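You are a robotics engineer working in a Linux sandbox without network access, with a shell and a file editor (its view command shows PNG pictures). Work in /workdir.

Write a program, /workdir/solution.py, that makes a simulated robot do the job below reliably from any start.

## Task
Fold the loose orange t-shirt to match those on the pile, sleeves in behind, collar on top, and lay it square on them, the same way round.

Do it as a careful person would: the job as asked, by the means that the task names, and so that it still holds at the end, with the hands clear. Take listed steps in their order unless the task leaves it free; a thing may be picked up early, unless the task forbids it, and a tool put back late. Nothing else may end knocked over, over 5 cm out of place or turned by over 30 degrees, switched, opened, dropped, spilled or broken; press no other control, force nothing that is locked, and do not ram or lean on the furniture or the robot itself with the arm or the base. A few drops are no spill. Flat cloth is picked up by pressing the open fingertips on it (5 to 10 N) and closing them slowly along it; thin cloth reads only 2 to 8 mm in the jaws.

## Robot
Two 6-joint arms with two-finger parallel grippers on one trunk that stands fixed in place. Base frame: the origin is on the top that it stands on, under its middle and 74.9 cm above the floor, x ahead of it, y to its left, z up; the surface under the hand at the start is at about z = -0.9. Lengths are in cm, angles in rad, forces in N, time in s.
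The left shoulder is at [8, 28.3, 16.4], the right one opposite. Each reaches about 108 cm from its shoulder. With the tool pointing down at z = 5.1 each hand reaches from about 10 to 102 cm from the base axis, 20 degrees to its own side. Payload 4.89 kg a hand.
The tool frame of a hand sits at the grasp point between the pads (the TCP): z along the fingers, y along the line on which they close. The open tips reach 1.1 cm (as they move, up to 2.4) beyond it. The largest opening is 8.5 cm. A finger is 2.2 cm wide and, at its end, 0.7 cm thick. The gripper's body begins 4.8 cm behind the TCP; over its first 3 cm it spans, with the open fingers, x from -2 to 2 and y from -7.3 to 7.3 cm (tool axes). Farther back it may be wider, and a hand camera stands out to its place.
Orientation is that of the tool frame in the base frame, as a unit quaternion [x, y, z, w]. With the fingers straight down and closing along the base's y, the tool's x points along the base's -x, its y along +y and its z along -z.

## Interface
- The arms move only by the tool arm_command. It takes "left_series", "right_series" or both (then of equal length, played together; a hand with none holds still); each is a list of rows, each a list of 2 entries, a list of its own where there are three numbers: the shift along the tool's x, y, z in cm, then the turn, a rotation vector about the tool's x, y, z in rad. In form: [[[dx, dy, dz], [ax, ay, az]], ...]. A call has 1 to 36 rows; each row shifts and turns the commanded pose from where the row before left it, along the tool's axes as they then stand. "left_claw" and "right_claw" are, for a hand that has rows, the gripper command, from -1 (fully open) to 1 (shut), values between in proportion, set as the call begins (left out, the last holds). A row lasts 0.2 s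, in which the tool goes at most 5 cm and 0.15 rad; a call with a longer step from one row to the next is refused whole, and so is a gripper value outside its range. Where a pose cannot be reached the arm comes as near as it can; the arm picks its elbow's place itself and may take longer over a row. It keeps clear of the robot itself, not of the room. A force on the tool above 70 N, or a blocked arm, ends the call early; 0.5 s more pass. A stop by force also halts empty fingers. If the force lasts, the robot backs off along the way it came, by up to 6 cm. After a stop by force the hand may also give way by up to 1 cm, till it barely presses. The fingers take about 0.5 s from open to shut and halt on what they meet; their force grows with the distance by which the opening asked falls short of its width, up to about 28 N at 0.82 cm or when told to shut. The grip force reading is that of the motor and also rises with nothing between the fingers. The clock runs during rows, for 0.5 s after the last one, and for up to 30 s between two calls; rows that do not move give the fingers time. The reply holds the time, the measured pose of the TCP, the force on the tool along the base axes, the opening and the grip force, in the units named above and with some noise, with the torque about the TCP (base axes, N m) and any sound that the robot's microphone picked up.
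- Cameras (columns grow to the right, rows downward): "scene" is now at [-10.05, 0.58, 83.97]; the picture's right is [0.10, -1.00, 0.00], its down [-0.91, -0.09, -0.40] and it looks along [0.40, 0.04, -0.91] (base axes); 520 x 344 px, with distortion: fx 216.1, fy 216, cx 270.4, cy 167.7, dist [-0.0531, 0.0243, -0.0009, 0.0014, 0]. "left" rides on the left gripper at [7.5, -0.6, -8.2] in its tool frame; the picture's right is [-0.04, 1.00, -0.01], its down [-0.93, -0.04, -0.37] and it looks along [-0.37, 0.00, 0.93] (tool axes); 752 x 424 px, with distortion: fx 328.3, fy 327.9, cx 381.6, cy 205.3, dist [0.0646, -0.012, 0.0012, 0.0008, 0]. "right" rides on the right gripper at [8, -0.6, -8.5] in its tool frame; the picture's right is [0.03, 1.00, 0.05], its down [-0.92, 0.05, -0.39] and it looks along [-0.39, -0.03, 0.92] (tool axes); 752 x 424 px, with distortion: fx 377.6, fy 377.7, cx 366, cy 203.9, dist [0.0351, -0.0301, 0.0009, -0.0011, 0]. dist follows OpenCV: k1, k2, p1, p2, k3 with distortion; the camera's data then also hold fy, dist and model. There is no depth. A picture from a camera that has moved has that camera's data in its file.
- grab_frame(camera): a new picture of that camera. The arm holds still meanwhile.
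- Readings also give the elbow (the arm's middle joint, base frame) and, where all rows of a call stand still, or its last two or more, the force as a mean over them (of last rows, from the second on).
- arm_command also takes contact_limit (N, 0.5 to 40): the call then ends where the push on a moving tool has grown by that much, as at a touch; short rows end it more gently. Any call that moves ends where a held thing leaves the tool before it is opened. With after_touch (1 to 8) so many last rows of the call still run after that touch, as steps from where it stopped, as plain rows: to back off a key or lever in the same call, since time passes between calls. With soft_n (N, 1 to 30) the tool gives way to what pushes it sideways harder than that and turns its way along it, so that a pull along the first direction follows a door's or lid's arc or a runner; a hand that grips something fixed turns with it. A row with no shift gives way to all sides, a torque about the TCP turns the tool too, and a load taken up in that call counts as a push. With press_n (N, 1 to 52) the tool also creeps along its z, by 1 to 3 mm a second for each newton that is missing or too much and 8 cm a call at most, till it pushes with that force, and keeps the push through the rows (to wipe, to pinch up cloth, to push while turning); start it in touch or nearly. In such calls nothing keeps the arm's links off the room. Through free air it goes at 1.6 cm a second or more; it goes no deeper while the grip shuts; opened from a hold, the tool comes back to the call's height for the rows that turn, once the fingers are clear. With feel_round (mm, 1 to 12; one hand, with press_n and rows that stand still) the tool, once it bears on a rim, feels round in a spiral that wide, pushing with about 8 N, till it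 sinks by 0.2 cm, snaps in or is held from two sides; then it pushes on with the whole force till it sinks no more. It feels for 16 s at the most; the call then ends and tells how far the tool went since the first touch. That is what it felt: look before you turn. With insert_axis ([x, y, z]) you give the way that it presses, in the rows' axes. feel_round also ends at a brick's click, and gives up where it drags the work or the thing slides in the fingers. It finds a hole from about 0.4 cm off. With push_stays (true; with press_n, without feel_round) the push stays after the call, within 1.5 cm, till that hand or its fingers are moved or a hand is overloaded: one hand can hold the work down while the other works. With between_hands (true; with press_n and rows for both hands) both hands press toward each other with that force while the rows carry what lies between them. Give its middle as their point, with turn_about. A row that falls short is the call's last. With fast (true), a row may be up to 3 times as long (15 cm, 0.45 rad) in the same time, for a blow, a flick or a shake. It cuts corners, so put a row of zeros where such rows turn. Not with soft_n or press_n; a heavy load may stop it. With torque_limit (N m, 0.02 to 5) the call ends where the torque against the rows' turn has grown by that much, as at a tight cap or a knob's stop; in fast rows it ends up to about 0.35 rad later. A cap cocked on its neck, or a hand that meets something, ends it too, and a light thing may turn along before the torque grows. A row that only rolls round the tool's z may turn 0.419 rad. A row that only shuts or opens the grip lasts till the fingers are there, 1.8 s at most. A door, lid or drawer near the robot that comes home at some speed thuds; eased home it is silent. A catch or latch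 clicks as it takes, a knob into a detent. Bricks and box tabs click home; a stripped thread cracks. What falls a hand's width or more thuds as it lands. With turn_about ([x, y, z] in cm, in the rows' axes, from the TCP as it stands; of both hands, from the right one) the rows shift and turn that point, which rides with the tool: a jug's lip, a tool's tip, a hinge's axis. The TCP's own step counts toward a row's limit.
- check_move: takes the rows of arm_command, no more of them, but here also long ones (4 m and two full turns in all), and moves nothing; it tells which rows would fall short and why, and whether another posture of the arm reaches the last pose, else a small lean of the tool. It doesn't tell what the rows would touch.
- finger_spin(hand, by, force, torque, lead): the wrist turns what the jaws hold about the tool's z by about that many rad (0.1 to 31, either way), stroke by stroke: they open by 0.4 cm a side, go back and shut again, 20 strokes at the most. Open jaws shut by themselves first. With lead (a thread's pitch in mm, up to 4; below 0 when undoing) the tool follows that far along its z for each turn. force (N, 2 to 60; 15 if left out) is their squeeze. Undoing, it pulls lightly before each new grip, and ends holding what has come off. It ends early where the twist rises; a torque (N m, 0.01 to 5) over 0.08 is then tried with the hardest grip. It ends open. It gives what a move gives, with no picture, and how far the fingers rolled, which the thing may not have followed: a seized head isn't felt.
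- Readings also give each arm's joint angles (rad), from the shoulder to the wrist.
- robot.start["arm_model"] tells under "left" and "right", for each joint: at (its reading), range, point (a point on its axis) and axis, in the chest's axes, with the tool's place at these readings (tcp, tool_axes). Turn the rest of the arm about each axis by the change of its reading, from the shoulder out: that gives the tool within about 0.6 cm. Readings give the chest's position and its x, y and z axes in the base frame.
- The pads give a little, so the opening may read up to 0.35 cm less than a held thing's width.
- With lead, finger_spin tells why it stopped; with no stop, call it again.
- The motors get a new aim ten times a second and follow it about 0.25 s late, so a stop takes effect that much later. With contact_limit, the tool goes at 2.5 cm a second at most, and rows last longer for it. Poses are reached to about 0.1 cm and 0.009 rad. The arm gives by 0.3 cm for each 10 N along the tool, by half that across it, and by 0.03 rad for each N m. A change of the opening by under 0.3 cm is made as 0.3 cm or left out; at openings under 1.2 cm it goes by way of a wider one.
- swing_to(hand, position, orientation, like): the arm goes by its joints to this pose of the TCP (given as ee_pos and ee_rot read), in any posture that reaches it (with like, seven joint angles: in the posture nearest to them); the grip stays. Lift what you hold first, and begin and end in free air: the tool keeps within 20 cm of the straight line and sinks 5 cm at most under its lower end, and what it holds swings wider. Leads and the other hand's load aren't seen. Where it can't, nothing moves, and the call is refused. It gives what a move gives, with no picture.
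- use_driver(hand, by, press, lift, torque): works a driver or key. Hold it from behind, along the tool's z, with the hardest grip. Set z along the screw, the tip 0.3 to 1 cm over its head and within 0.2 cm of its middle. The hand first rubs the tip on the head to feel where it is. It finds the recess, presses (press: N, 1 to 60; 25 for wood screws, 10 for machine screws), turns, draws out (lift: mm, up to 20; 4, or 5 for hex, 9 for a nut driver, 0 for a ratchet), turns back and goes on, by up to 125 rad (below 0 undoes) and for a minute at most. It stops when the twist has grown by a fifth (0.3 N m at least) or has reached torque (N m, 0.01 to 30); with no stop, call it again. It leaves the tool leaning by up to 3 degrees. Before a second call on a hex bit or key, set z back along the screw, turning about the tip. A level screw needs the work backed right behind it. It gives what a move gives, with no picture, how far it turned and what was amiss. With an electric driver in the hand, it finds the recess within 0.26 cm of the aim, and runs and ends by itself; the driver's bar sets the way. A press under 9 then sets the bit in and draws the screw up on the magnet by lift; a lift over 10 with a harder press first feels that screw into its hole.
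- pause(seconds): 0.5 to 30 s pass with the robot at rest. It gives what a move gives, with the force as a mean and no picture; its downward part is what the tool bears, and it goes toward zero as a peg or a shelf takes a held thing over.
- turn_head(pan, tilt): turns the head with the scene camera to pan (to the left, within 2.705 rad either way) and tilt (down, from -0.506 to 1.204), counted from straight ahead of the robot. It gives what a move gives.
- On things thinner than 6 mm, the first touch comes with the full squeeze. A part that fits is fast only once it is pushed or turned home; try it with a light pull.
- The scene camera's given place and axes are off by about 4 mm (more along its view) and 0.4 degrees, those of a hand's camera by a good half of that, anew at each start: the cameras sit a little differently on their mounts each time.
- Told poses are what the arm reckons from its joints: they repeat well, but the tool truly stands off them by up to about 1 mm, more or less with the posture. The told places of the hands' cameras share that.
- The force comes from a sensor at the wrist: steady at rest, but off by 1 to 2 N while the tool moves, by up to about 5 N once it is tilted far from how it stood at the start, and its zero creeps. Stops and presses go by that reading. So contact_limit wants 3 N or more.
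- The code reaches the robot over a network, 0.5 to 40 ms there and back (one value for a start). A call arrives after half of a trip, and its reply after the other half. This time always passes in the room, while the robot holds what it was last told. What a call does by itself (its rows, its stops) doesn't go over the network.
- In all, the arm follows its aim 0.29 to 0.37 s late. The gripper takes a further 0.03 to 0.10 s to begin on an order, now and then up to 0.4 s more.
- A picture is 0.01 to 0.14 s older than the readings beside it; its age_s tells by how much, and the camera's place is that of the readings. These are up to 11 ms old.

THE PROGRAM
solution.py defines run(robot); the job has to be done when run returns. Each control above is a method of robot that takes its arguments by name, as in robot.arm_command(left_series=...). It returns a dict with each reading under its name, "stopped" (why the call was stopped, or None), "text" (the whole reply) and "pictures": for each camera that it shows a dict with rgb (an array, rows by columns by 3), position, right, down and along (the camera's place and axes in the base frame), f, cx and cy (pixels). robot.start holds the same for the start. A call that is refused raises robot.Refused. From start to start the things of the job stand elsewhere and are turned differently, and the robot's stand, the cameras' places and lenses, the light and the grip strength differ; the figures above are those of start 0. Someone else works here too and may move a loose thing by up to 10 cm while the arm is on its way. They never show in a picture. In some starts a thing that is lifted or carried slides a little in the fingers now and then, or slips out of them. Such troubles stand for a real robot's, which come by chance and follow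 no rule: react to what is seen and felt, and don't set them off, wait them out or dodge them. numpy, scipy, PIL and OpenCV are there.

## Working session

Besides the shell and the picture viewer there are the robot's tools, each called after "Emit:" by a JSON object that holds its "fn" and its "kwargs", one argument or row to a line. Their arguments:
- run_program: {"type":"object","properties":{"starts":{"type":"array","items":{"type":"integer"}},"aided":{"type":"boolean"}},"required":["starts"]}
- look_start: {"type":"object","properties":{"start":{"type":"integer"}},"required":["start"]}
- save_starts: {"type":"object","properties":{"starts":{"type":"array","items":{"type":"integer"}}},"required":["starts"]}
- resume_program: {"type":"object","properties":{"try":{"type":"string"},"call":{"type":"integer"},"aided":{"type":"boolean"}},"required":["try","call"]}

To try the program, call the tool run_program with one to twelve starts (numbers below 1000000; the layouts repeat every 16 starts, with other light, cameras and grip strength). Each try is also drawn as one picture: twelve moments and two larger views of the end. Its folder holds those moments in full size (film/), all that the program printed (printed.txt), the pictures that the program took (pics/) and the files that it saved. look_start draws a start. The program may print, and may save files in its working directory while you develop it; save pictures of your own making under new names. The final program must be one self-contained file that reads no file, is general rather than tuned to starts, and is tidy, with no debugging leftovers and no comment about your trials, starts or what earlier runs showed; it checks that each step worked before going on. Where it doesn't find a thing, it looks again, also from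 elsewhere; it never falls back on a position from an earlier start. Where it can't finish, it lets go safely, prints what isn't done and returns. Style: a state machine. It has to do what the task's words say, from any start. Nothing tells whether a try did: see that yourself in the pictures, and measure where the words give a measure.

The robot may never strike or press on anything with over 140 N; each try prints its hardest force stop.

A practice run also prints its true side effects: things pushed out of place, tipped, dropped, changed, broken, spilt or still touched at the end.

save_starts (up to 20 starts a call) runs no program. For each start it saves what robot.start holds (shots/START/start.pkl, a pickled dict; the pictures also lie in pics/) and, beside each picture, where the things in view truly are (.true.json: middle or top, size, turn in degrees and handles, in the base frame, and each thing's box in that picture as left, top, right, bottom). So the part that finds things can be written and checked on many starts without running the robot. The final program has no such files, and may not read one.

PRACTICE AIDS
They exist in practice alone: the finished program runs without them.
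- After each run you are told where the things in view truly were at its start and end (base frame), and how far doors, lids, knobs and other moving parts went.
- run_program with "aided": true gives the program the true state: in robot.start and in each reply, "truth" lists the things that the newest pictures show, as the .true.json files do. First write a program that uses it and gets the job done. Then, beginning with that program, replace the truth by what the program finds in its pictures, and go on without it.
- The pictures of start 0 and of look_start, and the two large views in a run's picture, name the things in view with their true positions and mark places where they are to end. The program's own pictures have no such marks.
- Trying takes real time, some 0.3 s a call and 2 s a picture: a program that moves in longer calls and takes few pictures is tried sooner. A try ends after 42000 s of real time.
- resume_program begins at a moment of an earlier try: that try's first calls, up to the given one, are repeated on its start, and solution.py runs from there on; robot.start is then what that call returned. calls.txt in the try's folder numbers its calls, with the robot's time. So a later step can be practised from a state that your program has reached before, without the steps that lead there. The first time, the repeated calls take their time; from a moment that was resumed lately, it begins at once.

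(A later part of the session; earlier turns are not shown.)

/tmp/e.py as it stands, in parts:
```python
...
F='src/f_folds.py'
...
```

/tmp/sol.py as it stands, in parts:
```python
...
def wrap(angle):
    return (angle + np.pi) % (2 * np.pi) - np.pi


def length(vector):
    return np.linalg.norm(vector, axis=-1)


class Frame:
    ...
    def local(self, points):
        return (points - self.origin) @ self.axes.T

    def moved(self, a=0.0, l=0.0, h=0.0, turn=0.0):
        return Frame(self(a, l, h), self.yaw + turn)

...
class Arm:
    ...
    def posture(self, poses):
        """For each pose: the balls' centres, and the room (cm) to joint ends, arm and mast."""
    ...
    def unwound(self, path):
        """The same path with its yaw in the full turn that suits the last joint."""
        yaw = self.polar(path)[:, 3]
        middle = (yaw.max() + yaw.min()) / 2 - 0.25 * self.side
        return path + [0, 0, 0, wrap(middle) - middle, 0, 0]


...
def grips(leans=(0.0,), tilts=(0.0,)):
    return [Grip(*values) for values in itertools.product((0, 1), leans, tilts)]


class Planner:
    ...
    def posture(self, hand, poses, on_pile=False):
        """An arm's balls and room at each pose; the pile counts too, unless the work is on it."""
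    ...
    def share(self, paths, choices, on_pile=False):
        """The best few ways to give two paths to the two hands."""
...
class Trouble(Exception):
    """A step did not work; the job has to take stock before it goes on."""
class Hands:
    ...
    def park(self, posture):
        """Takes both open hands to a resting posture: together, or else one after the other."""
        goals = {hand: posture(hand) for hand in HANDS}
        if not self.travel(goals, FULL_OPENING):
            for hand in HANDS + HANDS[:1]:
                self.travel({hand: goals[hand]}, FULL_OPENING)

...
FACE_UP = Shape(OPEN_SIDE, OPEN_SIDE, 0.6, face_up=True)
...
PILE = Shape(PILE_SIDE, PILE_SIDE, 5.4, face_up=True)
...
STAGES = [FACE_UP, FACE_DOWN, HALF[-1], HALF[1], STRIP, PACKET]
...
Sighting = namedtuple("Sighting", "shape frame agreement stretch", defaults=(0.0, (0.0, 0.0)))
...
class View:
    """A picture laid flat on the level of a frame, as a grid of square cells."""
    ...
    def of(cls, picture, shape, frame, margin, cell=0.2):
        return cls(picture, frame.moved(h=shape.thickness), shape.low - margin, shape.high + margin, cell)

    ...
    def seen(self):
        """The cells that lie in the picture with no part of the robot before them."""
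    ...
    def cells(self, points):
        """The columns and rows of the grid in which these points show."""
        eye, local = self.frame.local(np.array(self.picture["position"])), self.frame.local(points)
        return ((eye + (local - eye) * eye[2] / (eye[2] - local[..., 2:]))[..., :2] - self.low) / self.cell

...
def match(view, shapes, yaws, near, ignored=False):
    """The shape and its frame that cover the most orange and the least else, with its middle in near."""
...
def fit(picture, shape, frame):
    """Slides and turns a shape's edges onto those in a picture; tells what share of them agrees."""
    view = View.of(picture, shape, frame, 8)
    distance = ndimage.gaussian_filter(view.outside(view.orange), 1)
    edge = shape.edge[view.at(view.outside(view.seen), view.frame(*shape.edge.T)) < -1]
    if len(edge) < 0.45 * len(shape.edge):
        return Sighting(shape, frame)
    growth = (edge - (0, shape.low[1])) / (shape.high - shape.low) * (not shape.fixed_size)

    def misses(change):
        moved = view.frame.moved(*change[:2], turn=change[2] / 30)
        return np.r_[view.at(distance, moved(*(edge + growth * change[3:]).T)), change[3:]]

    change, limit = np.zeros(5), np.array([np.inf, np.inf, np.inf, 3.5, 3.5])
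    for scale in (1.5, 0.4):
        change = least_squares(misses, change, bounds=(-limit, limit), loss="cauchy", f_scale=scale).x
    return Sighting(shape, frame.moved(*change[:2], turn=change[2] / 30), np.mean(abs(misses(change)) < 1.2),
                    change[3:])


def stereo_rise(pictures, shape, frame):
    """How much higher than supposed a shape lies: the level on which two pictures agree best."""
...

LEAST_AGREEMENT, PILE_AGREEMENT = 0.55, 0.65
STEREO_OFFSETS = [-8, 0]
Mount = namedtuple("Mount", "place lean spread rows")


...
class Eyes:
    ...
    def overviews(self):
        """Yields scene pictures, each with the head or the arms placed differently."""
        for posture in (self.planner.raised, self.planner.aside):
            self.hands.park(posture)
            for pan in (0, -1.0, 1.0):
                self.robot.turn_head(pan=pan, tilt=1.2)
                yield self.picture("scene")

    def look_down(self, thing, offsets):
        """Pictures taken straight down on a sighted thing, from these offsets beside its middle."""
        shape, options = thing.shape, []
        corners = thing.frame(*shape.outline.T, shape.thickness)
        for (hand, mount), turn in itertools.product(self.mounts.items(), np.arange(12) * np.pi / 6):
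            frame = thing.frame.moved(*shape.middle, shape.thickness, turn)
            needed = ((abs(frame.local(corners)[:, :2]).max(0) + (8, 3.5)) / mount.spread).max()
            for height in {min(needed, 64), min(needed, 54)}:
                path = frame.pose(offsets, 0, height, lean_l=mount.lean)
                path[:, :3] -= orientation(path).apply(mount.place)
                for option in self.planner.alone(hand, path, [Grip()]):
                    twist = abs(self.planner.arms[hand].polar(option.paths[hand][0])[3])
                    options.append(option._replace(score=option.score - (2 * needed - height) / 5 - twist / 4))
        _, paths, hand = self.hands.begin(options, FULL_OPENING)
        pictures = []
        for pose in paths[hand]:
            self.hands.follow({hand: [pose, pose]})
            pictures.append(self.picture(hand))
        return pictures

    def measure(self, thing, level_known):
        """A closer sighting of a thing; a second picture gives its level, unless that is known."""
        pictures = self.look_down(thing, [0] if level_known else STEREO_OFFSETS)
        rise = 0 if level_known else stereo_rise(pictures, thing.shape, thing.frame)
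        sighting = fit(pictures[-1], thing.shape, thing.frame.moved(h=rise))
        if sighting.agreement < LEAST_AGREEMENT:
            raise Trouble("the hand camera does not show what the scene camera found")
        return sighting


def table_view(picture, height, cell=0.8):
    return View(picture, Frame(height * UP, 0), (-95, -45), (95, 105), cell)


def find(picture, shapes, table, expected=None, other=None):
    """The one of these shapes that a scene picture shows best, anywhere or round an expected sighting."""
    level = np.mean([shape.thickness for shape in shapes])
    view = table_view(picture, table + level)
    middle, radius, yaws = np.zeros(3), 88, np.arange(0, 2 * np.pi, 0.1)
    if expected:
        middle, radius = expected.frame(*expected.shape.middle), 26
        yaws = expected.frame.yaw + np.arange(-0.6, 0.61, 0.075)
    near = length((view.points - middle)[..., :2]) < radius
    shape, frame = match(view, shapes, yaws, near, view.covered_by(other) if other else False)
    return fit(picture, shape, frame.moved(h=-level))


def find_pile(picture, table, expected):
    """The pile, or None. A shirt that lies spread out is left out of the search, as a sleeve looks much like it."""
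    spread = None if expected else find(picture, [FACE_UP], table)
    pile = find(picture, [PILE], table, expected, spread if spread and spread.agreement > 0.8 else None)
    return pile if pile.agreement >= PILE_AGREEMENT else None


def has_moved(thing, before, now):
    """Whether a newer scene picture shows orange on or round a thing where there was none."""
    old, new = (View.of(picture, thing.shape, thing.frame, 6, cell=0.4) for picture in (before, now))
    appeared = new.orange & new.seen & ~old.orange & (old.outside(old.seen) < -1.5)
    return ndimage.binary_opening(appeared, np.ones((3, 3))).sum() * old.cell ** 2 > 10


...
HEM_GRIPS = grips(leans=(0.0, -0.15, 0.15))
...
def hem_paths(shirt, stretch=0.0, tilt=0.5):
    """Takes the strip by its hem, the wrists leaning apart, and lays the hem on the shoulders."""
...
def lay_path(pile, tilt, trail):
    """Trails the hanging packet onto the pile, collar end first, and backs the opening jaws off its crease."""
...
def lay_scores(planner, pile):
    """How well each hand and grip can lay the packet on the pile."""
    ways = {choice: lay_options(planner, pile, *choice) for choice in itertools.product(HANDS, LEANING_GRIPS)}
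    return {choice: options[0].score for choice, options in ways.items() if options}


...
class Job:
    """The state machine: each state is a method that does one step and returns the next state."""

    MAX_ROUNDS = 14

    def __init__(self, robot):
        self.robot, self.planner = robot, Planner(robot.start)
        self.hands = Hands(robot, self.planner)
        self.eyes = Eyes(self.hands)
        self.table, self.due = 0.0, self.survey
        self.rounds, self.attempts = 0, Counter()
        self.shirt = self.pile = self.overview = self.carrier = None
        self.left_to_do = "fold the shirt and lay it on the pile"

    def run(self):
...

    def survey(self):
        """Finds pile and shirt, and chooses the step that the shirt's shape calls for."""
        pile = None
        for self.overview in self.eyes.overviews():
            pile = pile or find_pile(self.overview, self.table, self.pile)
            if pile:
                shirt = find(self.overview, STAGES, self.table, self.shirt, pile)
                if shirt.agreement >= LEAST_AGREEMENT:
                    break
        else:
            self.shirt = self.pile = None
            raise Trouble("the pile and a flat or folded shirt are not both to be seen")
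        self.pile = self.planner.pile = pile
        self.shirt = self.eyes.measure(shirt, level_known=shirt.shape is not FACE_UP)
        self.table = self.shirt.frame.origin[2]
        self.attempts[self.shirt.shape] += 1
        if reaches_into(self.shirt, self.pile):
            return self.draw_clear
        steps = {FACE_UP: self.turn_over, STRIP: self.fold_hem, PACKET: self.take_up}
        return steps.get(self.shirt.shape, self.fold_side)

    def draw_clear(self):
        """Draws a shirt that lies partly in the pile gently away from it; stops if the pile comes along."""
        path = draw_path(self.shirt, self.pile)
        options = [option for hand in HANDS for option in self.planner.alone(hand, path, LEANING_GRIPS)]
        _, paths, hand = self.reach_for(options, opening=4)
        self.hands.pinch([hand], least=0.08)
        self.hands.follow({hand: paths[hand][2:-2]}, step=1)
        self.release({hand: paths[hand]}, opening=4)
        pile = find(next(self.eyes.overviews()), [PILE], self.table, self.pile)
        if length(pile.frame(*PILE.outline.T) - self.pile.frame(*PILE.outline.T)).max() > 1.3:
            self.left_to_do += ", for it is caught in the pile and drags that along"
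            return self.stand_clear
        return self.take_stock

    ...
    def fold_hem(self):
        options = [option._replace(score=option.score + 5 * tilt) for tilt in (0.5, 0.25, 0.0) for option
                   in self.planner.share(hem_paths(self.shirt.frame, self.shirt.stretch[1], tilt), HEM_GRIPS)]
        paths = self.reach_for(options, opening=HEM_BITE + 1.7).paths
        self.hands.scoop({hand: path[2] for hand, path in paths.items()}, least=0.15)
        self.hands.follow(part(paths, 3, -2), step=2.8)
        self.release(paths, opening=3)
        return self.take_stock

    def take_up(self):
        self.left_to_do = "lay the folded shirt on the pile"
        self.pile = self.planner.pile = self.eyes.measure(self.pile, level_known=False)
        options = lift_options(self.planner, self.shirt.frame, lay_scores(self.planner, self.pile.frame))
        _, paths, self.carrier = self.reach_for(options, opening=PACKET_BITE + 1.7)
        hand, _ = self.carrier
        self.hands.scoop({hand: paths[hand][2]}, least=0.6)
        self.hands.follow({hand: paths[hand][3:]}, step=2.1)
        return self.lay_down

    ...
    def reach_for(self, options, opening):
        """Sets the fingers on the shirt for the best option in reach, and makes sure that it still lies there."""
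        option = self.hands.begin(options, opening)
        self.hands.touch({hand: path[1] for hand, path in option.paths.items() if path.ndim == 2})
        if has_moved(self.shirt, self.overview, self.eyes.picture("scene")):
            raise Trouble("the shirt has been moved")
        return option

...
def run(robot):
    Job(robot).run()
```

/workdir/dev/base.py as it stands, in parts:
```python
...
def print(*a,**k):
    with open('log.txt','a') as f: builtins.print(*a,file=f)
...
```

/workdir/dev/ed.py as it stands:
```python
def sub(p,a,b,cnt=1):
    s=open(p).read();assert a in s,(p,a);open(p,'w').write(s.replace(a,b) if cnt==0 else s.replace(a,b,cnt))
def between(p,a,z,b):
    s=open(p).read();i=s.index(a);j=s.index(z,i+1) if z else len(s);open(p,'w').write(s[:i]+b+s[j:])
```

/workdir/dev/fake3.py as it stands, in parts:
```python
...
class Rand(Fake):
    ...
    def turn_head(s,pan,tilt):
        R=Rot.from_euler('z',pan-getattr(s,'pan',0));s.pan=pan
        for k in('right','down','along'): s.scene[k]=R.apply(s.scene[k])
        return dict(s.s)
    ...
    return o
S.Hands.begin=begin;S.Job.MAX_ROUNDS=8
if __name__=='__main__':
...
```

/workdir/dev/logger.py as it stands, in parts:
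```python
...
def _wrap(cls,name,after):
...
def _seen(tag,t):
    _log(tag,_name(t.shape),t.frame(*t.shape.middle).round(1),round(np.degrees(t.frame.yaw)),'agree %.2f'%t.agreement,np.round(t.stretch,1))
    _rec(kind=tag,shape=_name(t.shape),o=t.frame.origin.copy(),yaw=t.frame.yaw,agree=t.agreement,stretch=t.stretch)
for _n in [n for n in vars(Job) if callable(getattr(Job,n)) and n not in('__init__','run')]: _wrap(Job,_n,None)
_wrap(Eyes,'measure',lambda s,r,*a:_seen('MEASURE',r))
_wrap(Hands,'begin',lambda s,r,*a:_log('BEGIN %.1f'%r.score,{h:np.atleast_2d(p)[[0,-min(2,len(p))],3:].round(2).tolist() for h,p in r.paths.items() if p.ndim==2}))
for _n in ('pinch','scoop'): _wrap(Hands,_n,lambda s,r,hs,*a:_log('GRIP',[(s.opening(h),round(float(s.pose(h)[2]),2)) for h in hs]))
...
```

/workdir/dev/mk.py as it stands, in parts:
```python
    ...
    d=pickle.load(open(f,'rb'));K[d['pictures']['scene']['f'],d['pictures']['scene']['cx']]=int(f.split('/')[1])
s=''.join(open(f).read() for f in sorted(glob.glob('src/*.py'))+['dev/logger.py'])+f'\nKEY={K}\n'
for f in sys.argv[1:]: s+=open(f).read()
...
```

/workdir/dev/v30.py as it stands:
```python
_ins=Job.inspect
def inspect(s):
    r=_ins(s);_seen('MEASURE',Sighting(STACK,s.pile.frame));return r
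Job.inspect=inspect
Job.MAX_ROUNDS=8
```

View /tmp/m.png

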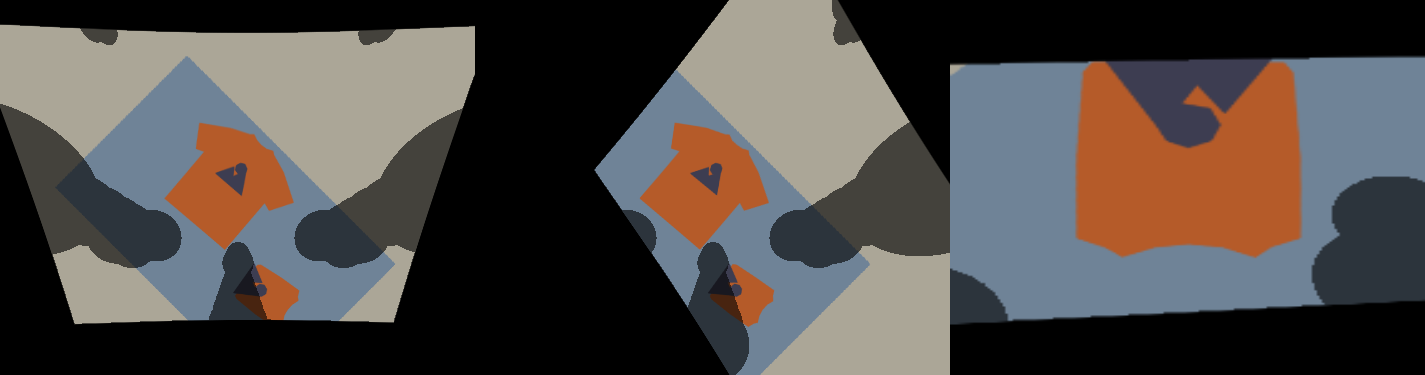

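```bash
cd /workdir && python - <<'E'
import sys;sys.path.insert(0,'dev')
from ed import *
p='src/d_vision.py'
between(p,"    change, limit = np.zeros(5)","    return Sighting(shape, frame.moved(*change",'''    def settled(a, l):
        limit = np.array([np.inf, np.inf, np.inf, 3.5, 3.5])
        solve = functools.partial(least_squares, misses, bounds=(-limit, limit), loss="cauchy")
        return solve(solve([a, l, 0, 0, 0], f_scale=1.5).x, f_scale=0.4)

    tries = itertools.starmap(settled, [(0, 0), (3, 0), (-3, 0), (0, 3), (0, -3)])
    change = min(tries, key=lambda result: result.cost).x
''')
sub(p,"    tries = itertools","    results = itertools");sub(p,"min(tries,","min(results,")
p='src/g_job.py'
between(p,"        options = [option._replace(score=option.score + 5 * tilt)","        paths = self.reach_for(options, opening=HEM",'''        choices = HEM_GRIPS + grips(leans=(-0.35, 0.35))
        options = [option._replace(score=option.score + 5 * tilt) for tilt in (0.5, 0.25, 0.0) for option
                   in self.planner.share(hem_paths(self.shirt.frame, self.shirt.stretch[1], tilt), choices)]
''')
E
cat src/*.py > /tmp/sol.py; export OMP_NUM_THREADS=1 OPENBLAS_NUM_THREADS=1; (timeout 570 python dev/fake3.py 75 91 125 129 $(seq 138 168) > /tmp/r0.txt 2>&1 &) ; timeout 570 python dev/fake3.py $(seq 170 204) > /tmp/r1.txt 2>&1; sleep 5; cat /tmp/r0.txt /tmp/r1.txt | wc -l; head -4 /tmp/r0.txt; cat /tmp/r0.txt /tmp/r1.txt | grep -v "[0-9]s$" | cut -c1-300
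```

```text
68
BAD 75 (11) shirt [36.  7.] -49 pile [-15. -18.] 0 over 0.6 side 4.0 hem 4.3 up 0.4 down 0.4 smooth 1.3 15s Not done: set the shirt square on the pile.
BAD 91 (11) shirt [34.  4.] -40 pile [-13. -12.] -125 30s survey: the pile and a flat or folded shirt are not both to be seen Not done: fold the shirt and lay it on the pile.
ok  125 (13) shirt [36.  5.] -28 pile [-15. -21.] 9 over -0.6 side 4.0 hem 0.2 up 4.0 down 4.0 smooth 1.6 16s
ok  129 (1) shirt [44. 24.] 10 pile [32. -9.] 58 over -18.0 side 2.3 hem -0.9 up 2.5 down 2.5 smooth 2.8 11s
BAD 75 (11) shirt [36.  7.] -49 pile [-15. -18.] 0 over 0.6 side 4.0 hem 4.3 up 0.4 down 0.4 smooth 1.3 15s Not done: set the shirt square on the pile.
BAD 91 (11) shirt [34.  4.] -40 pile [-13. -12.] -125 30s survey: the pile and a flat or folded shirt are not both to be seen Not done: fold the shirt and lay it on the pile.
BAD 139 (11) shirt [38.  7.] -52 pile [-16.  -9.] -133 over -0.9 side 4.0 hem 4.3 up -1.9 down -1.9 smooth -2.0 24s take_up: no way to reach the work Not done: set the shirt square on the pile.
BAD 171 (11) shirt [41.  8.] -41 pile [-12. -12.] -37 31s survey: the pile and a flat or folded shirt are not both to be seen Not done: fold the shirt and lay it on the pile.
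BAD 187 (11) shirt [37. 10.] -42 pile [-12. -11.] -33 27s survey: the pile and a flat or folded shirt are not both to be seen Not done: fold the shirt and lay it on the pile.
BAD 195 (3) shirt [38. 21.] -8 pile [ 37. -17.] -105 over -5.7 side 4.0 10s fold_hem: no way to reach the work Not done: fold the shirt and lay it on the pile.
BAD 199 (7) shirt [ 33. -15.] -158 pile [26. 45.] -87 clear 4.0 5s Not done: fold the shirt and lay it on the pile, for it is caught in the pile and drags that along.
```

```bash
cd /workdir && cat > /tmp/d.py <<'E'
import sys;sys.path.insert(0,'dev')
import fake3 as f;from fake3 import *
ims=[];_f=S.fit
def fit(p,sh,F):
    x=_f(p,sh,F)
    if sh is S.PILE:
        print('  fit',f.r.Q.local(F(0,34)).round(1),'->',f.r.Q.local(x.frame(0,34)).round(1),round(np.degrees(S.wrap(x.frame.yaw-f.r.Q.yaw))),round(x.agreement,2))
        v=S.View.of(p,sh,x.frame,12);im=np.uint8(v.rgb*(.4+.6*v.seen[...,None]));c=np.int32(v.cells(v.frame(*sh.edge.T)));im[c[:,1],c[:,0]]=255;ims.append(im[::-1])
    return x
S.fit=fit;S.Job.MAX_ROUNDS=5
for k in map(int,sys.argv[1:]):
    r=f.r=Rand(k);f.G=np.random.default_rng(k);f.SC=[];S.run(r);print(k,r.F(0,22),np.degrees(r.F.yaw))
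ims+=[ims[0]*0]*(-len(ims)%7)
cv2.imwrite('/tmp/m.png',np.vstack([np.hstack(ims[i:i+7]) for i in range(0,len(ims),7)][:4])[...,::-1])
E
python /tmp/d.py 75 199 195
```

```text
  fit [ 0.5 41.5  0. ] -> [ 0.1 37.5  0. ] 180 0.7
  fit [ 0.5 41.5  0.6] -> [-0.1 37.5  0.6] -180 0.7
  fit [ 0.5 41.5  0.6] -> [-0.1 37.5  0.6] 180 0.69
  fit [ 0.5 41.5  0.6] -> [-0.1 37.5  0.6] 180 0.7
  fit [-0.1 37.5  0.1] -> [ 0.  37.3  0.1] -180 0.67
The shirt is turned by 0 degrees and overhangs the pile by 3.1 cm.
Not done: set the shirt square on the pile.
75 [-26.78633432 -18.10733952   2.2       ] 360.05235486029227
  fit [-7.9 35.6  0. ] -> [-1.4 35.2  0. ] -87 0.57
  fit [ 0.7 42.5  0. ] -> [-0.2 36.9  0. ] 179 0.62
  fit [-7.9 35.6  0. ] -> [-1.4 35.3  0. ] -87 0.57
  fit [33.6 72.4  0. ] -> [ 7.6 83.1  0. ] 8 0.79
  fit [ 5.9 79.6  1.3] -> [10.1 83.7  1.3] -13 0.53
Not done: fold the shirt and lay it on the pile, for it is caught in the pile and drags that along.
199 [ 33.48377919 -14.85797892   0.        ] 201.56117370496077
  fit [ 0.  33.3  0. ] -> [-0.1 34.2  0. ] 0 1.0
  fit [ 0.8 33.5  1.3] -> [ 0.8 34.   1.3] 0 1.0
  fit [ 0.8 33.5  1.3] -> [ 0.8 34.   1.3] 0 1.0
fold_hem: no way to reach the work
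  fit [ 0.8 33.5  1.3] -> [ 0.8 34.   1.3] 0 1.0
fold_hem: no way to reach the work
  fit [ 0.8 33.5  1.3] -> [ 0.8 34.   1.3] 0 1.0
fold_hem: no way to reach the work
Not done: fold the shirt and lay it on the pile.
195 [51.84433303 18.51589906  1.3       ] 271.66793855854
```

View /tmp/m.png

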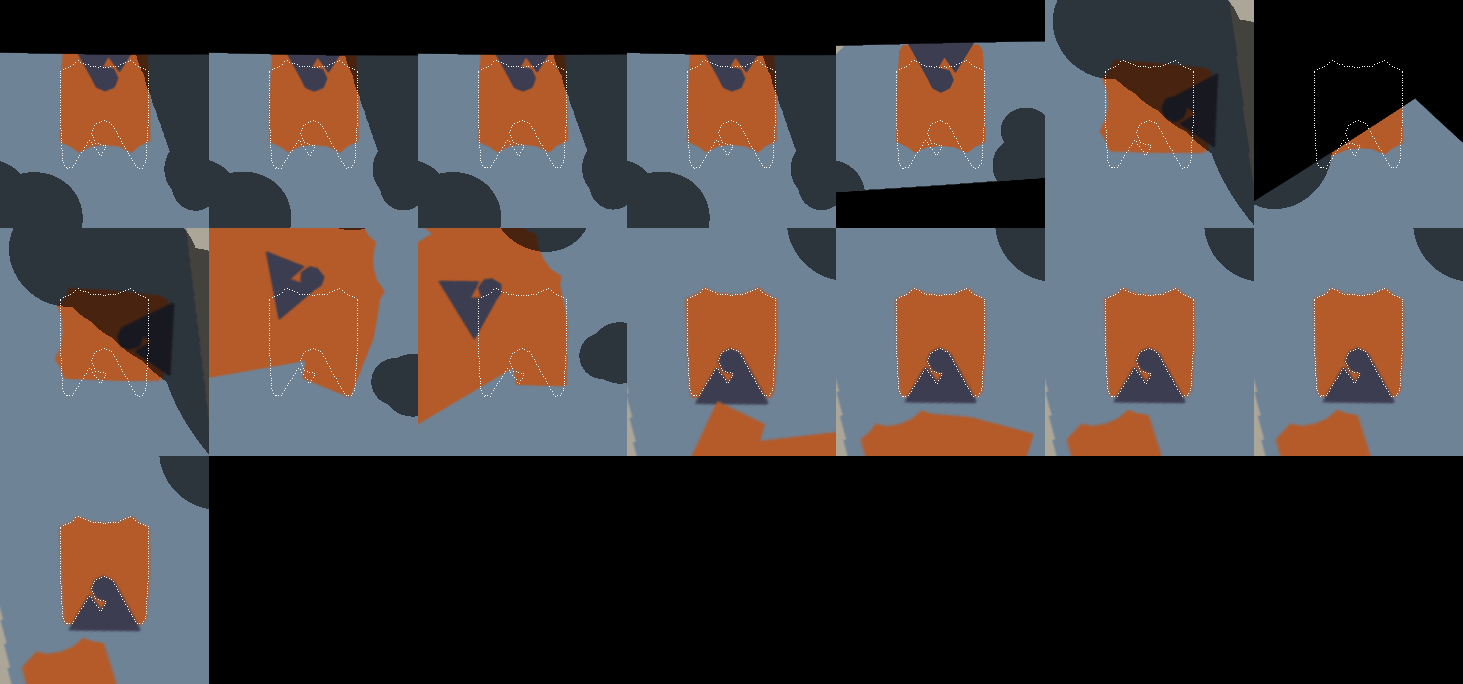

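```bash
cd /workdir && python - <<'E'
import sys;sys.path.insert(0,'dev')
from ed import *
p='src/e_eyes.py'
sub(p,"0.55, 0.65\n","0.55, 0.85\n")
between(p,"def find_pile(","def has_moved(","")
between(p,"        for posture in (self.planner.raised, self.planner.aside):","    def look_down",'''        for pan, posture in itertools.product((0, -1.0, 1.0), (self.planner.raised, self.planner.aside)):
            self.hands.park(posture)
            self.robot.turn_head(pan=pan, tilt=1.2)
            yield self.picture("scene")

''')
sub(p,'''        return sighting


def table_view''','''        return sighting

    def measure_pile(self, guess):
        """The pile near a guess, whichever way round it lies; None if it isn't there."""
        for _ in range(2):
            pictures = self.look_down(guess, STEREO_OFFSETS)
            view = View.of(pictures[-1], PILE, guess.frame, 20, cell=0.8)
            near = length(view.points - view.frame(*PILE.middle)) < 14
            _, frame = match(view, [PILE], ALL_YAWS, near)
            frame = frame.moved(h=stereo_rise(pictures, PILE, frame))
            pile = fit(pictures[-1], PILE, frame)
            if pile.agreement >= PILE_AGREEMENT:
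                return pile
            guess = Sighting(PILE, frame.moved(h=guess.frame.origin[2] - frame.origin[2]))
        return None


def table_view''')
sub(p,"STEREO_OFFSETS = [-8, 0]\n","STEREO_OFFSETS = [-8, 0]\nALL_YAWS = np.arange(0, 2 * np.pi, 0.1)\n")
sub(p,"88, np.arange(0, 2 * np.pi, 0.1)","88, ALL_YAWS")
p='src/g_job.py'
sub(p,"self.shirt = self.pile = self.overview = self.carrier = None","self.shirt = self.pile = self.carrier = None\n        self.overview = self.pile_overview = None")
between(p,"    def survey(self):","        self.shirt = self.eyes.measure(shirt",'''    def seek_pile(self):
        """Finds the pile roughly with the scene camera, then exactly with a hand camera."""
        for self.pile_overview in self.eyes.overviews():
            shirt = self.shirt or find(self.pile_overview, [FACE_UP], self.table)
            guess = find(self.pile_overview, [PILE], self.table, other=shirt)
            self.pile = self.planner.pile = self.eyes.measure_pile(guess)
            if self.pile:
                return self.take_stock
        self.left_to_do = "find the pile"
        return self.stand_clear

    def survey(self):
        """Finds the shirt and chooses the step that its shape calls for."""
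        if not self.pile:
            return self.seek_pile
        for self.overview in self.eyes.overviews():
            if has_moved(self.pile, self.pile_overview, self.overview):
                return self.seek_pile
            shirt = find(self.overview, STAGES, self.table, self.shirt, self.pile)
            if shirt.agreement >= LEAST_AGREEMENT:
                break
        else:
            self.shirt = None
            raise Trouble("no flat or folded shirt is to be seen")
''')
sub(p,'''        pile = find(next(self.eyes.overviews()), [PILE], self.table, self.pile)
        if length(pile.frame(*PILE.outline.T) - self.pile.frame(*PILE.outline.T)).max() > 1.3:
''','''        before, after = (fit(picture, PILE, self.pile.frame).frame(*PILE.outline.T)
                         for picture in (self.overview, next(self.eyes.overviews())))
        if length(after - before).max() > 1.3:
''')
sub(p,'''        self.pile = self.planner.pile = self.eyes.measure(self.pile, level_known=False)
''','''        self.pile = self.planner.pile = self.eyes.measure_pile(self.pile)
        if not self.pile:
            return self.seek_pile
''')
sub(p,"MAX_ROUNDS = 14","MAX_ROUNDS = 20")
sub('dev/logger.py',"_wrap(Eyes,'measure',lambda s,r,*a:_seen('MEASURE',r))","_wrap(Eyes,'measure',lambda s,r,*a:_seen('MEASURE',r))\n_wrap(Eyes,'measure_pile',lambda s,r,*a:r and _seen('MEASURE',r))")
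sub('dev/v30.py',"=8","=12");sub('dev/fake3.py',"MAX_ROUNDS=8","MAX_ROUNDS=12")
E
cat dev/stages.py; cat src/*.py > /tmp/sol.py; export OMP_NUM_THREADS=1 OPENBLAS_NUM_THREADS=1; (timeout 570 python dev/fake3.py 75 91 139 171 187 199 $(seq 205 228) > /tmp/r0.txt 2>&1 &) ; timeout 570 python dev/fake3.py $(seq 229 258) > /tmp/r1.txt 2>&1; sleep 5; cat /tmp/r0.txt /tmp/r1.txt | wc -l; head -6 /tmp/r0.txt; cat /tmp/r0.txt /tmp/r1.txt | grep -v "[0-9]s$" | cut -c1-300
```

```text
"""stages.py RUN [starts]: orthophotos of each measured stage"""
import sys,glob,os;sys.path.insert(0,'dev')
from util import *
run=sys.argv[1];S=sys.argv[2:] or sorted((d.split('start')[1] for d in glob.glob(f'runs/{run}_start*')),key=int)
def stages(d):
    R=pickle.load(open(d+'/rec.pkl','rb'));out=[];k=0
    F=sorted(glob.glob(d+'/pics/*.png'))[3:]
    for r in R:
        if r['kind']=='pic': k+=1;T=r['truth']
        if r['kind']=='MEASURE': out.append((r,F[k-2:k],T))
    return out
if __name__=='__main__':
  rows=[];s=6
  for st in S:
    d=f'runs/{run}_start{st}';ims=[];Q=None;small=[]
    for r,fs,T in stages(d):
        p=load(fs[-1]);n=r['shape']
        if n.startswith('HALF'): ims.append(local(p,r['o'],r['yaw'],r['o'][2]+.8,(-27,12) if n=='HALF-' else (-12,27),(-4,50),s))
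        if n=='STRIP': ims.append(local(p,r['o'],r['yaw'],r['o'][2]+1,(-12,12),(-4,50),s))
        if n=='PACKET': small.append(local(p,r['o'],r['yaw'],r['o'][2]+2,(-13,13),(20,47),s))
        if n=='PILE':
            if Q is None: Q=r
            else: small.append(local(p,Q['o'],Q['yaw'],Q['o'][2]+7.3,(-13,13),(20,47),s))
    small=(small[:1]+small[-1:]+[np.zeros((27*s,26*s,3),'u1')]*2)[:2]
    im=np.hstack(ims+[np.vstack(small)]);W=np.zeros((54*s,90*s,3),'u1');W[:,:min(im.shape[1],90*s)]=im[:,:90*s]
    cv2.putText(W,str(st),(20,300),0,.8,(255,255,255),2);rows.append(W)
  rows+=[rows[0]*0]*(-len(rows)%3)
  cv2.imwrite('/tmp/m.png',np.vstack([np.hstack(rows[i:i+3]) for i in range(0,len(rows),3)])[...,::-1])
31
BAD 75 (11) shirt [36.  7.] -49 pile [-15. -18.] 0 over 0.6 side 4.0 hem 4.3 33s Not done: lay the folded shirt on the pile.
BAD 91 (11) shirt [34.  4.] -40 pile [-13. -12.] -125 89s turn_over: no way to reach the work Not done: fold the shirt and lay it on the pile.
BAD 139 (11) shirt [38.  7.] -52 pile [-16.  -9.] -133 92s turn_over: no way to reach the work Not done: fold the shirt and lay it on the pile.
BAD 171 (11) shirt [41.  8.] -41 pile [-12. -12.] -37 over 0.5 side 4.0 hem 5.3 31s Not done: lay the folded shirt on the pile.
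BAD 187 (11) shirt [37. 10.] -42 pile [-12. -11.] -33 over -0.8 side 4.0 hem 5.0 31s Not done: lay the folded shirt on the pile.
BAD 199 (7) shirt [ 33. -15.] -158 pile [26. 45.] -87 over -1.7 side 4.0 hem 3.8 20s Not done: find the pile.
BAD 75 (11) shirt [36.  7.] -49 pile [-15. -18.] 0 over 0.6 side 4.0 hem 4.3 33s Not done: lay the folded shirt on the pile.
BAD 91 (11) shirt [34.  4.] -40 pile [-13. -12.] -125 89s turn_over: no way to reach the work Not done: fold the shirt and lay it on the pile.
BAD 139 (11) shirt [38.  7.] -52 pile [-16.  -9.] -133 92s turn_over: no way to reach the work Not done: fold the shirt and lay it on the pile.
BAD 171 (11) shirt [41.  8.] -41 pile [-12. -12.] -37 over 0.5 side 4.0 hem 5.3 31s Not done: lay the folded shirt on the pile.
BAD 187 (11) shirt [37. 10.] -42 pile [-12. -11.] -33 over -0.8 side 4.0 hem 5.0 31s Not done: lay the folded shirt on the pile.
BAD 199 (7) shirt [ 33. -15.] -158 pile [26. 45.] -87 over -1.7 side 4.0 hem 3.8 20s Not done: find the pile.
BAD 205 (13) shirt [30.  6.] -14 pile [-13. -24.] -86 over -10.6 side 4.0 hem 5.2 46s Not done: lay the folded shirt on the pile.
BAD 206 (14) shirt [31.  8.] -161 pile [33. 47.] 121 over 2.2 side 4.0 hem 5.5 29s Not done: lay the folded shirt on the pile.
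BAD 207 (15) shirt [ 33. -16.] -146 pile [31. 24.] -136 over -6.0 side 2.5 hem 3.4 28s Not done: lay the folded shirt on the pile.
BAD 208 (0) shirt [27.  3.] 59 pile [ 63. -22.] 0 over -14.8 side 1.7 hem 0.4 25s Not done: find the pile.
BAD 209 (1) shirt [49. 20.] -13 pile [22. -8.] 63 over -6.1 side 4.0 hem -0.4 47s Not done: lay the folded shirt on the pile.
BAD 210 (2) shirt [42. -1.] 17 pile [ 48. -55.] 24 over 0.1 side 1.6 hem 5.4 31s Not done: lay the folded shirt on the pile.
BAD 211 (3) shirt [38. 18.] -1 pile [ 33. -14.] 36 over -8.0 side 3.3 hem 2.8 16s Not done: find the pile.
BAD 212 (4) shirt [27. -1.] 68 pile [ 61. -27.] -4 over -4.3 side 2.8 hem 1.5 26s Not done: lay the folded shirt on the pile.
BAD 229 (5) shirt [46.  5.] 7 pile [ 50. -40.] -18 over 0.6 side 4.0 hem 4.4 23s Not done: find the pile.
BAD 230 (6) shirt [46. 30.] -4 pile [ 33. -16.] 68 over -5.4 side 4.0 hem 2.8 24s Not done: lay the folded shirt on the pile.
BAD 231 (7) shirt [ 32. -16.] -143 pile [31. 32.] -82 over -10.2 side 4.0 hem 3.0 19s Not done: find the pile.
BAD 232 (8) shirt [40. -3.] 16 pile [ 42. -42.] -31 over -1.7 side 4.0 hem 4.3 33s Not done: lay the folded shirt on the pile.
BAD 233 (9) shirt [42. 24.] -18 pile [ 20. -19.] 18 over -2.4 side 4.0 hem 3.4 18s Not done: find the pile.
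BAD 234 (10) shirt [33.  7.] -175 pile [38. 47.] -113 over 0.3 side 4.0 hem 4.7 31s Not done: lay the folded shirt on the pile.
BAD 235 (11) shirt [33. 10.] -54 pile [-15. -10.] -87 92s turn_over: no way to reach the work Not done: fold the shirt and lay it on the pile.
BAD 236 (12) shirt [40. 24.] 4 pile [ 26. -14.] 16 over -4.6 side 4.0 hem 2.4 25s Not done: lay the folded shirt on the pile.
BAD 237 (13) shirt [30. 11.] -31 pile [ -3. -17.] -113 over -2.4 side 4.0 hem 4.0 30s Not done: lay the folded shirt on the pile.
BAD 238 (14) shirt [32.  5.] -170 pile [35. 38.] 145 over 0.9 side 4.0 hem 3.4 27s Not done: lay the folded shirt on the pile.
BAD 239 (15) shirt [ 34. -21.] -147 pile [17. 22.] -73 74s turn_over: no way to reach the work Not done: fold the shirt and lay it on the pile.
BAD 240 (0) shirt [29.  4.] 57 pile [ 67. -35.] 5 over -10.7 side 2.9 hem 2.4 33s Not done: lay the folded shirt on the pile.
BAD 241 (1) shirt [46. 26.] 5 pile [ 24. -19.] 3 over -4.9 side 4.0 hem 2.5 23s Not done: find the pile.
BAD 242 (2) shirt [42.  6.] 17 pile [ 39. -42.] -23 over 0.6 side 4.0 hem 3.8 31s Not done: lay the folded shirt on the pile.
BAD 243 (3) shirt [40. 18.] -1 pile [ 42. -18.] -38 over -13.0 side 1.1 hem 0.0 18s Not done: find the pile.
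BAD 244 (4) shirt [25. -2.] 74 pile [ 58. -17.] 46 over -12.8 side 2.8 hem 3.0 25s Not done: lay the folded shirt on the pile.
BAD 245 (5) shirt [40.  8.] 10 pile [ 46. -43.] 4 over 0.5 side 2.8 hem 4.4 35s Not done: lay the folded shirt on the pile.
```

```bash
cd /workdir && sed -i 's/MAX_ROUNDS=5/MAX_ROUNDS=6/' /tmp/d.py && python /tmp/d.py 242 | head -20
```

```text
  fit [-0.3 33.4  0. ] -> [-0.1 34.2  0. ] 0 1.0
  fit [ 0.7 33.1  2.4] -> [ 0.1 33.8  2.4] -1 1.0
  fit [ 0.8 32.6  4.8] -> [ 0.6 33.7  4.8] -4 0.69
  fit [-0.8 32.4  4.8] -> [-0.6 33.7  4.8] 4 0.75
  fit [-0.7 32.3  1.3] -> [-0.4 33.1  1.3] 0 1.0
  fit [ 0.4 32.7  3.7] -> [ 0.4 33.6  3.7] -2 0.87
  fit [-0.5 32.4 12.1] -> [-2.7 31.6 12.1] -4 0.59
  fit [ 1.  32.3 12.1] -> [ 1.7 33.5 12.1] -14 0.52
  fit [-0.7 32.3  1.3] -> [-0.4 33.1  1.3] 0 1.0
  fit [ 0.4 32.7  3.7] -> [ 0.4 33.6  3.7] -2 0.87
Not done: lay the folded shirt on the pile.
242 [45.48862011 -2.29307485  1.3       ] 75.16012979926256
```

View /tmp/m.png

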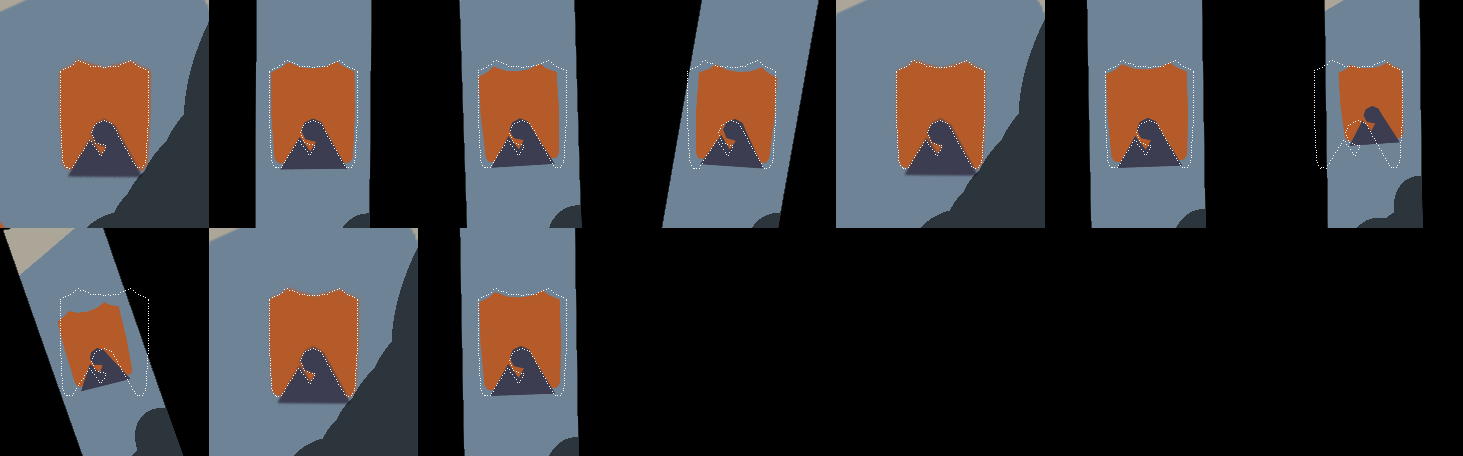

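```bash
cd /workdir && python - <<'E'
import sys;sys.path.insert(0,'dev')
from ed import *
p='src/e_eyes.py'
between(p,"            _, frame = match(view, [PILE], ALL_YAWS, near)","        return None\n",'''            guess = Sighting(PILE, match(view, [PILE], ALL_YAWS, near)[1].moved(h=-PILE.thickness))
            pile = fit(pictures[-1], PILE, guess.frame.moved(h=stereo_rise(pictures, PILE, guess.frame)))
            if pile.agreement >= PILE_AGREEMENT:
                return pile
''')
E
cat src/*.py > /tmp/sol.py; export OMP_NUM_THREADS=1 OPENBLAS_NUM_THREADS=1; (timeout 570 python dev/fake3.py 75 91 139 171 187 199 $(seq 205 228) > /tmp/r0.txt 2>&1 &) ; timeout 570 python dev/fake3.py $(seq 229 258) > /tmp/r1.txt 2>&1; sleep 5; cat /tmp/r0.txt /tmp/r1.txt | wc -l; head -6 /tmp/r0.txt; cat /tmp/r0.txt /tmp/r1.txt | grep -v "[0-9]s$" | cut -c1-300
```

```text
51
ok  75 (11) shirt [36.  7.] -49 pile [-15. -18.] 0 over 0.6 side 4.0 hem 4.3 up 4.0 down 4.0 smooth 2.5 13s
BAD 91 (11) shirt [34.  4.] -40 pile [-13. -12.] -125 97s turn_over: no way to reach the work Not done: fold the shirt and lay it on the pile.
BAD 139 (11) shirt [38.  7.] -52 pile [-16.  -9.] -133 94s turn_over: no way to reach the work Not done: fold the shirt and lay it on the pile.
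ok  171 (11) shirt [41.  8.] -41 pile [-12. -12.] -37 over 0.5 side 4.0 hem 5.3 up 0.7 down 0.7 smooth -2.0 13s
ok  187 (11) shirt [37. 10.] -42 pile [-12. -11.] -33 over -0.8 side 4.0 hem 5.0 up 1.1 down 1.1 smooth -2.5 15s
ok  199 (7) shirt [ 33. -15.] -158 pile [26. 45.] -87 over -1.7 side 4.0 hem 3.8 up 1.7 down 1.7 smooth -2.5 14s
BAD 91 (11) shirt [34.  4.] -40 pile [-13. -12.] -125 97s turn_over: no way to reach the work Not done: fold the shirt and lay it on the pile.
BAD 139 (11) shirt [38.  7.] -52 pile [-16.  -9.] -133 94s turn_over: no way to reach the work Not done: fold the shirt and lay it on the pile.
BAD 211 (3) shirt [38. 18.] -1 pile [ 33. -14.] 36 over -7.7 side 3.3 hem 3.4 16s Not done: find the pile.
BAD 235 (11) shirt [33. 10.] -54 pile [-15. -10.] -87 93s turn_over: no way to reach the work Not done: fold the shirt and lay it on the pile.
BAD 239 (15) shirt [ 34. -21.] -147 pile [17. 22.] -73 81s turn_over: no way to reach the work Not done: fold the shirt and lay it on the pile.
```

```bash
cd /workdir && sed -i 's/MAX_ROUNDS=6/MAX_ROUNDS=9/' /tmp/d.py && python /tmp/d.py 211 | head -30; cat > /tmp/e.py <<'E'
import sys;sys.path.insert(0,'dev')
import fake3 as f;from fake3 import *
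np.set_printoptions(precision=0,suppress=True,linewidth=200)
for k in (239,91,235):
  r=Rand(k);P=r.P;P.pile=S.Sighting(S.PILE,r.Q);print(k,r.Q(0,34),S.lay_scores(P,r.Q))
  for h in S.HANDS:
    for t in (.6,.1):
      for ht in (0,1):
        p=S.lay_path(r.Q,t,0);p[:,3]+=np.pi*ht;print(h,t,ht,P.arms[h].posture(P.arms[h].unwound(p))[1])
E
python /tmp/e.py
```

```text
  fit [-0.1 33.3  0. ] -> [-0.  34.2  0. ] 0 0.99
  fit [ 0.7 33.   0.3] -> [-0.  34.   0.3] 0 1.0
  fit [-0.1 33.6  0.3] -> [-0.1 34.   0.3] 0 0.74
  fit [-0.9 33.3  0.2] -> [-0.  34.   0.2] 0 0.76
  fit [-0.6 32.7  1.2] -> [-0.6 33.7  1.2] 0 1.0
  fit [-0.6 33.3  0.3] -> [-0.1 34.   0.3] 0 0.74
  fit [-0.7 33.   0.2] -> [-0.  34.   0.2] 0 0.71
  fit [-0.6 32.7  1.2] -> [-0.6 33.7  1.2] 0 1.0
  fit [-0.6 33.3  0.3] -> [-0.1 34.   0.3] 0 0.74
  fit [-0.7 33.   0.2] -> [-0.  34.   0.2] 0 0.71
  fit [-0.6 32.7  1.2] -> [-0.6 33.7  1.2] 0 1.0
  fit [-0.6 33.4  0.2] -> [-0.  34.   0.2] 0 0.74
  fit [ 0.1 33.1  0.2] -> [-0.  33.9  0.2] 0 0.71
  fit [-0.6 32.7  1.2] -> [-0.6 33.7  1.2] 0 1.0
  fit [-0.6 33.4  0.2] -> [-0.  34.   0.2] 0 0.74
  fit [ 0.1 33.1  0.2] -> [-0.  33.9  0.2] 0 0.71
  fit [-0.6 32.7  1.2] -> [-0.6 33.7  1.2] 0 1.0
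  fit [-0.6 33.3  0.3] -> [-0.1 34.   0.3] 0 0.74
  fit [-0.7 33.   0.2] -> [-0.  34.   0.2] 0 0.71
  fit [-0.6 32.7  1.2] -> [-0.6 33.7  1.2] 0 1.0
  fit [-0.6 33.3  0.3] -> [-0.1 34.   0.3] 0 0.74
  fit [-0.7 33.   0.2] -> [-0.  34.   0.2] 0 0.71
Not done: find the pile.
211 [53.35916293 20.04886604  1.2       ] -85.27802891599538
239 [17. 22.  0.] {}
left 0.6 0 [ 12.  12.  12.  12.   7.   1.  -9. -10. -10. -10.  -9.  -9. -10. -10. -10. -10.]
left 0.6 1 [ 12.  12.  12.  12.   7.   1. -10. -14. -23. -19. -19. -23. -30. -37. -44. -10.]
left 0.1 0 [ 12.  12.  12.  12.  11.   8.   4.  -0.  -5.  -4.  -4.  -5.  -6.  -8. -10.  -9.]
left 0.1 1 [ 12.  12.  12.  12.  11.   8.   4.   1.  -3.  -2.  -2.  -2.  -5.  -8. -10.  -9.]
right 0.6 0 [12. 12. 12. 11. 11. 10.  6.  3. -0.  1.  1. -0. -1. -3. -5.  6.]
right 0.6 1 [12. 12. 12. 11. 11. 10.  6.  3. -0.  1.  1. -0. -1. -3. -5.  6.]
right 0.1 0 [12. 12. 12. 12. 12. 12. 12. 11.  9.  9.  9.  9.  8.  7.  6.  7.]
right 0.1 1 [12. 12. 12. 12. 12. 12. 12. 11.  9.  9.  9.  9.  8.  7.  6.  7.]
91 [-13. -12.   0.] {}
left 0.6 0 [ 1.  1.  1. -3. -7. -7. -7. -7. -7. -8. -7. -6. -7. -7. -6. -6.]
left 0.6 1 [ 1.  1.  1. -3. -7. -7. -7. -7. -7. -8. -7. -6. -7. -7. -6. -6.]
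left 0.1 0 [ 1.  1.  1.  1. -2. -5. -7. -7. -6. -6. -6. -6. -8. -7. -6. -6.]
left 0.1 1 [ 1.  1.  1.  1. -2. -5. -7. -7. -6. -6. -6. -6. -8. -7. -6. -6.]
right 0.6 0 [ 7.  7.  7.  7.  2. -2. -6. -7. -7. -8. -7. -6. -7. -7. -6. -6.]
right 0.6 1 [ 9. 10. 10.  7.  2. -2. -6. -7. -7. -8. -7. -6. -7. -7. -6. -6.]
right 0.1 0 [ 7.  7.  7.  9.  7.  5.  2.  0. -2. -2. -2. -2. -4. -5. -6. -6.]
right 0.1 1 [10. 10. 10. 10.  7.  5.  2.  0. -2. -2. -2. -2. -4. -5. -6. -6.]
235 [-15. -10.   0.] {}
left 0.6 0 [ 1.  1.  1. -4. -6. -4. -3. -0.  2.  2.  2.  2.  2.  3.  4. -4.]
left 0.6 1 [ 1.  1.  1. -4. -6. -4. -3. -2. -2. -2. -2. -2. -1.  0.  2. -4.]
left 0.1 0 [ 2.  2.  2. -1. -3. -5. -7. -6. -4. -5. -4. -4. -2. -3. -3. -4.]
left 0.1 1 [ 2.  2.  2. -1. -3. -5. -7. -6. -4. -5. -4. -4. -2. -3. -4. -4.]
right 0.6 0 [11. 11. 11.  6.  1. -2. -3. -6. -6. -8. -8. -6. -4. -2. -0. -4.]
right 0.6 1 [10. 10. 11.  6.  1. -2. -3. -6. -6. -8. -8. -6. -4. -2. -0. -4.]
right 0.1 0 [11. 11. 12.  9.  6.  3.  1. -0. -1. -1. -1. -1. -2. -3. -3. -4.]
right 0.1 1 [10. 10. 11.  9.  6.  3.  1. -0. -1. -1. -1. -1. -2. -3. -4. -4.]
```

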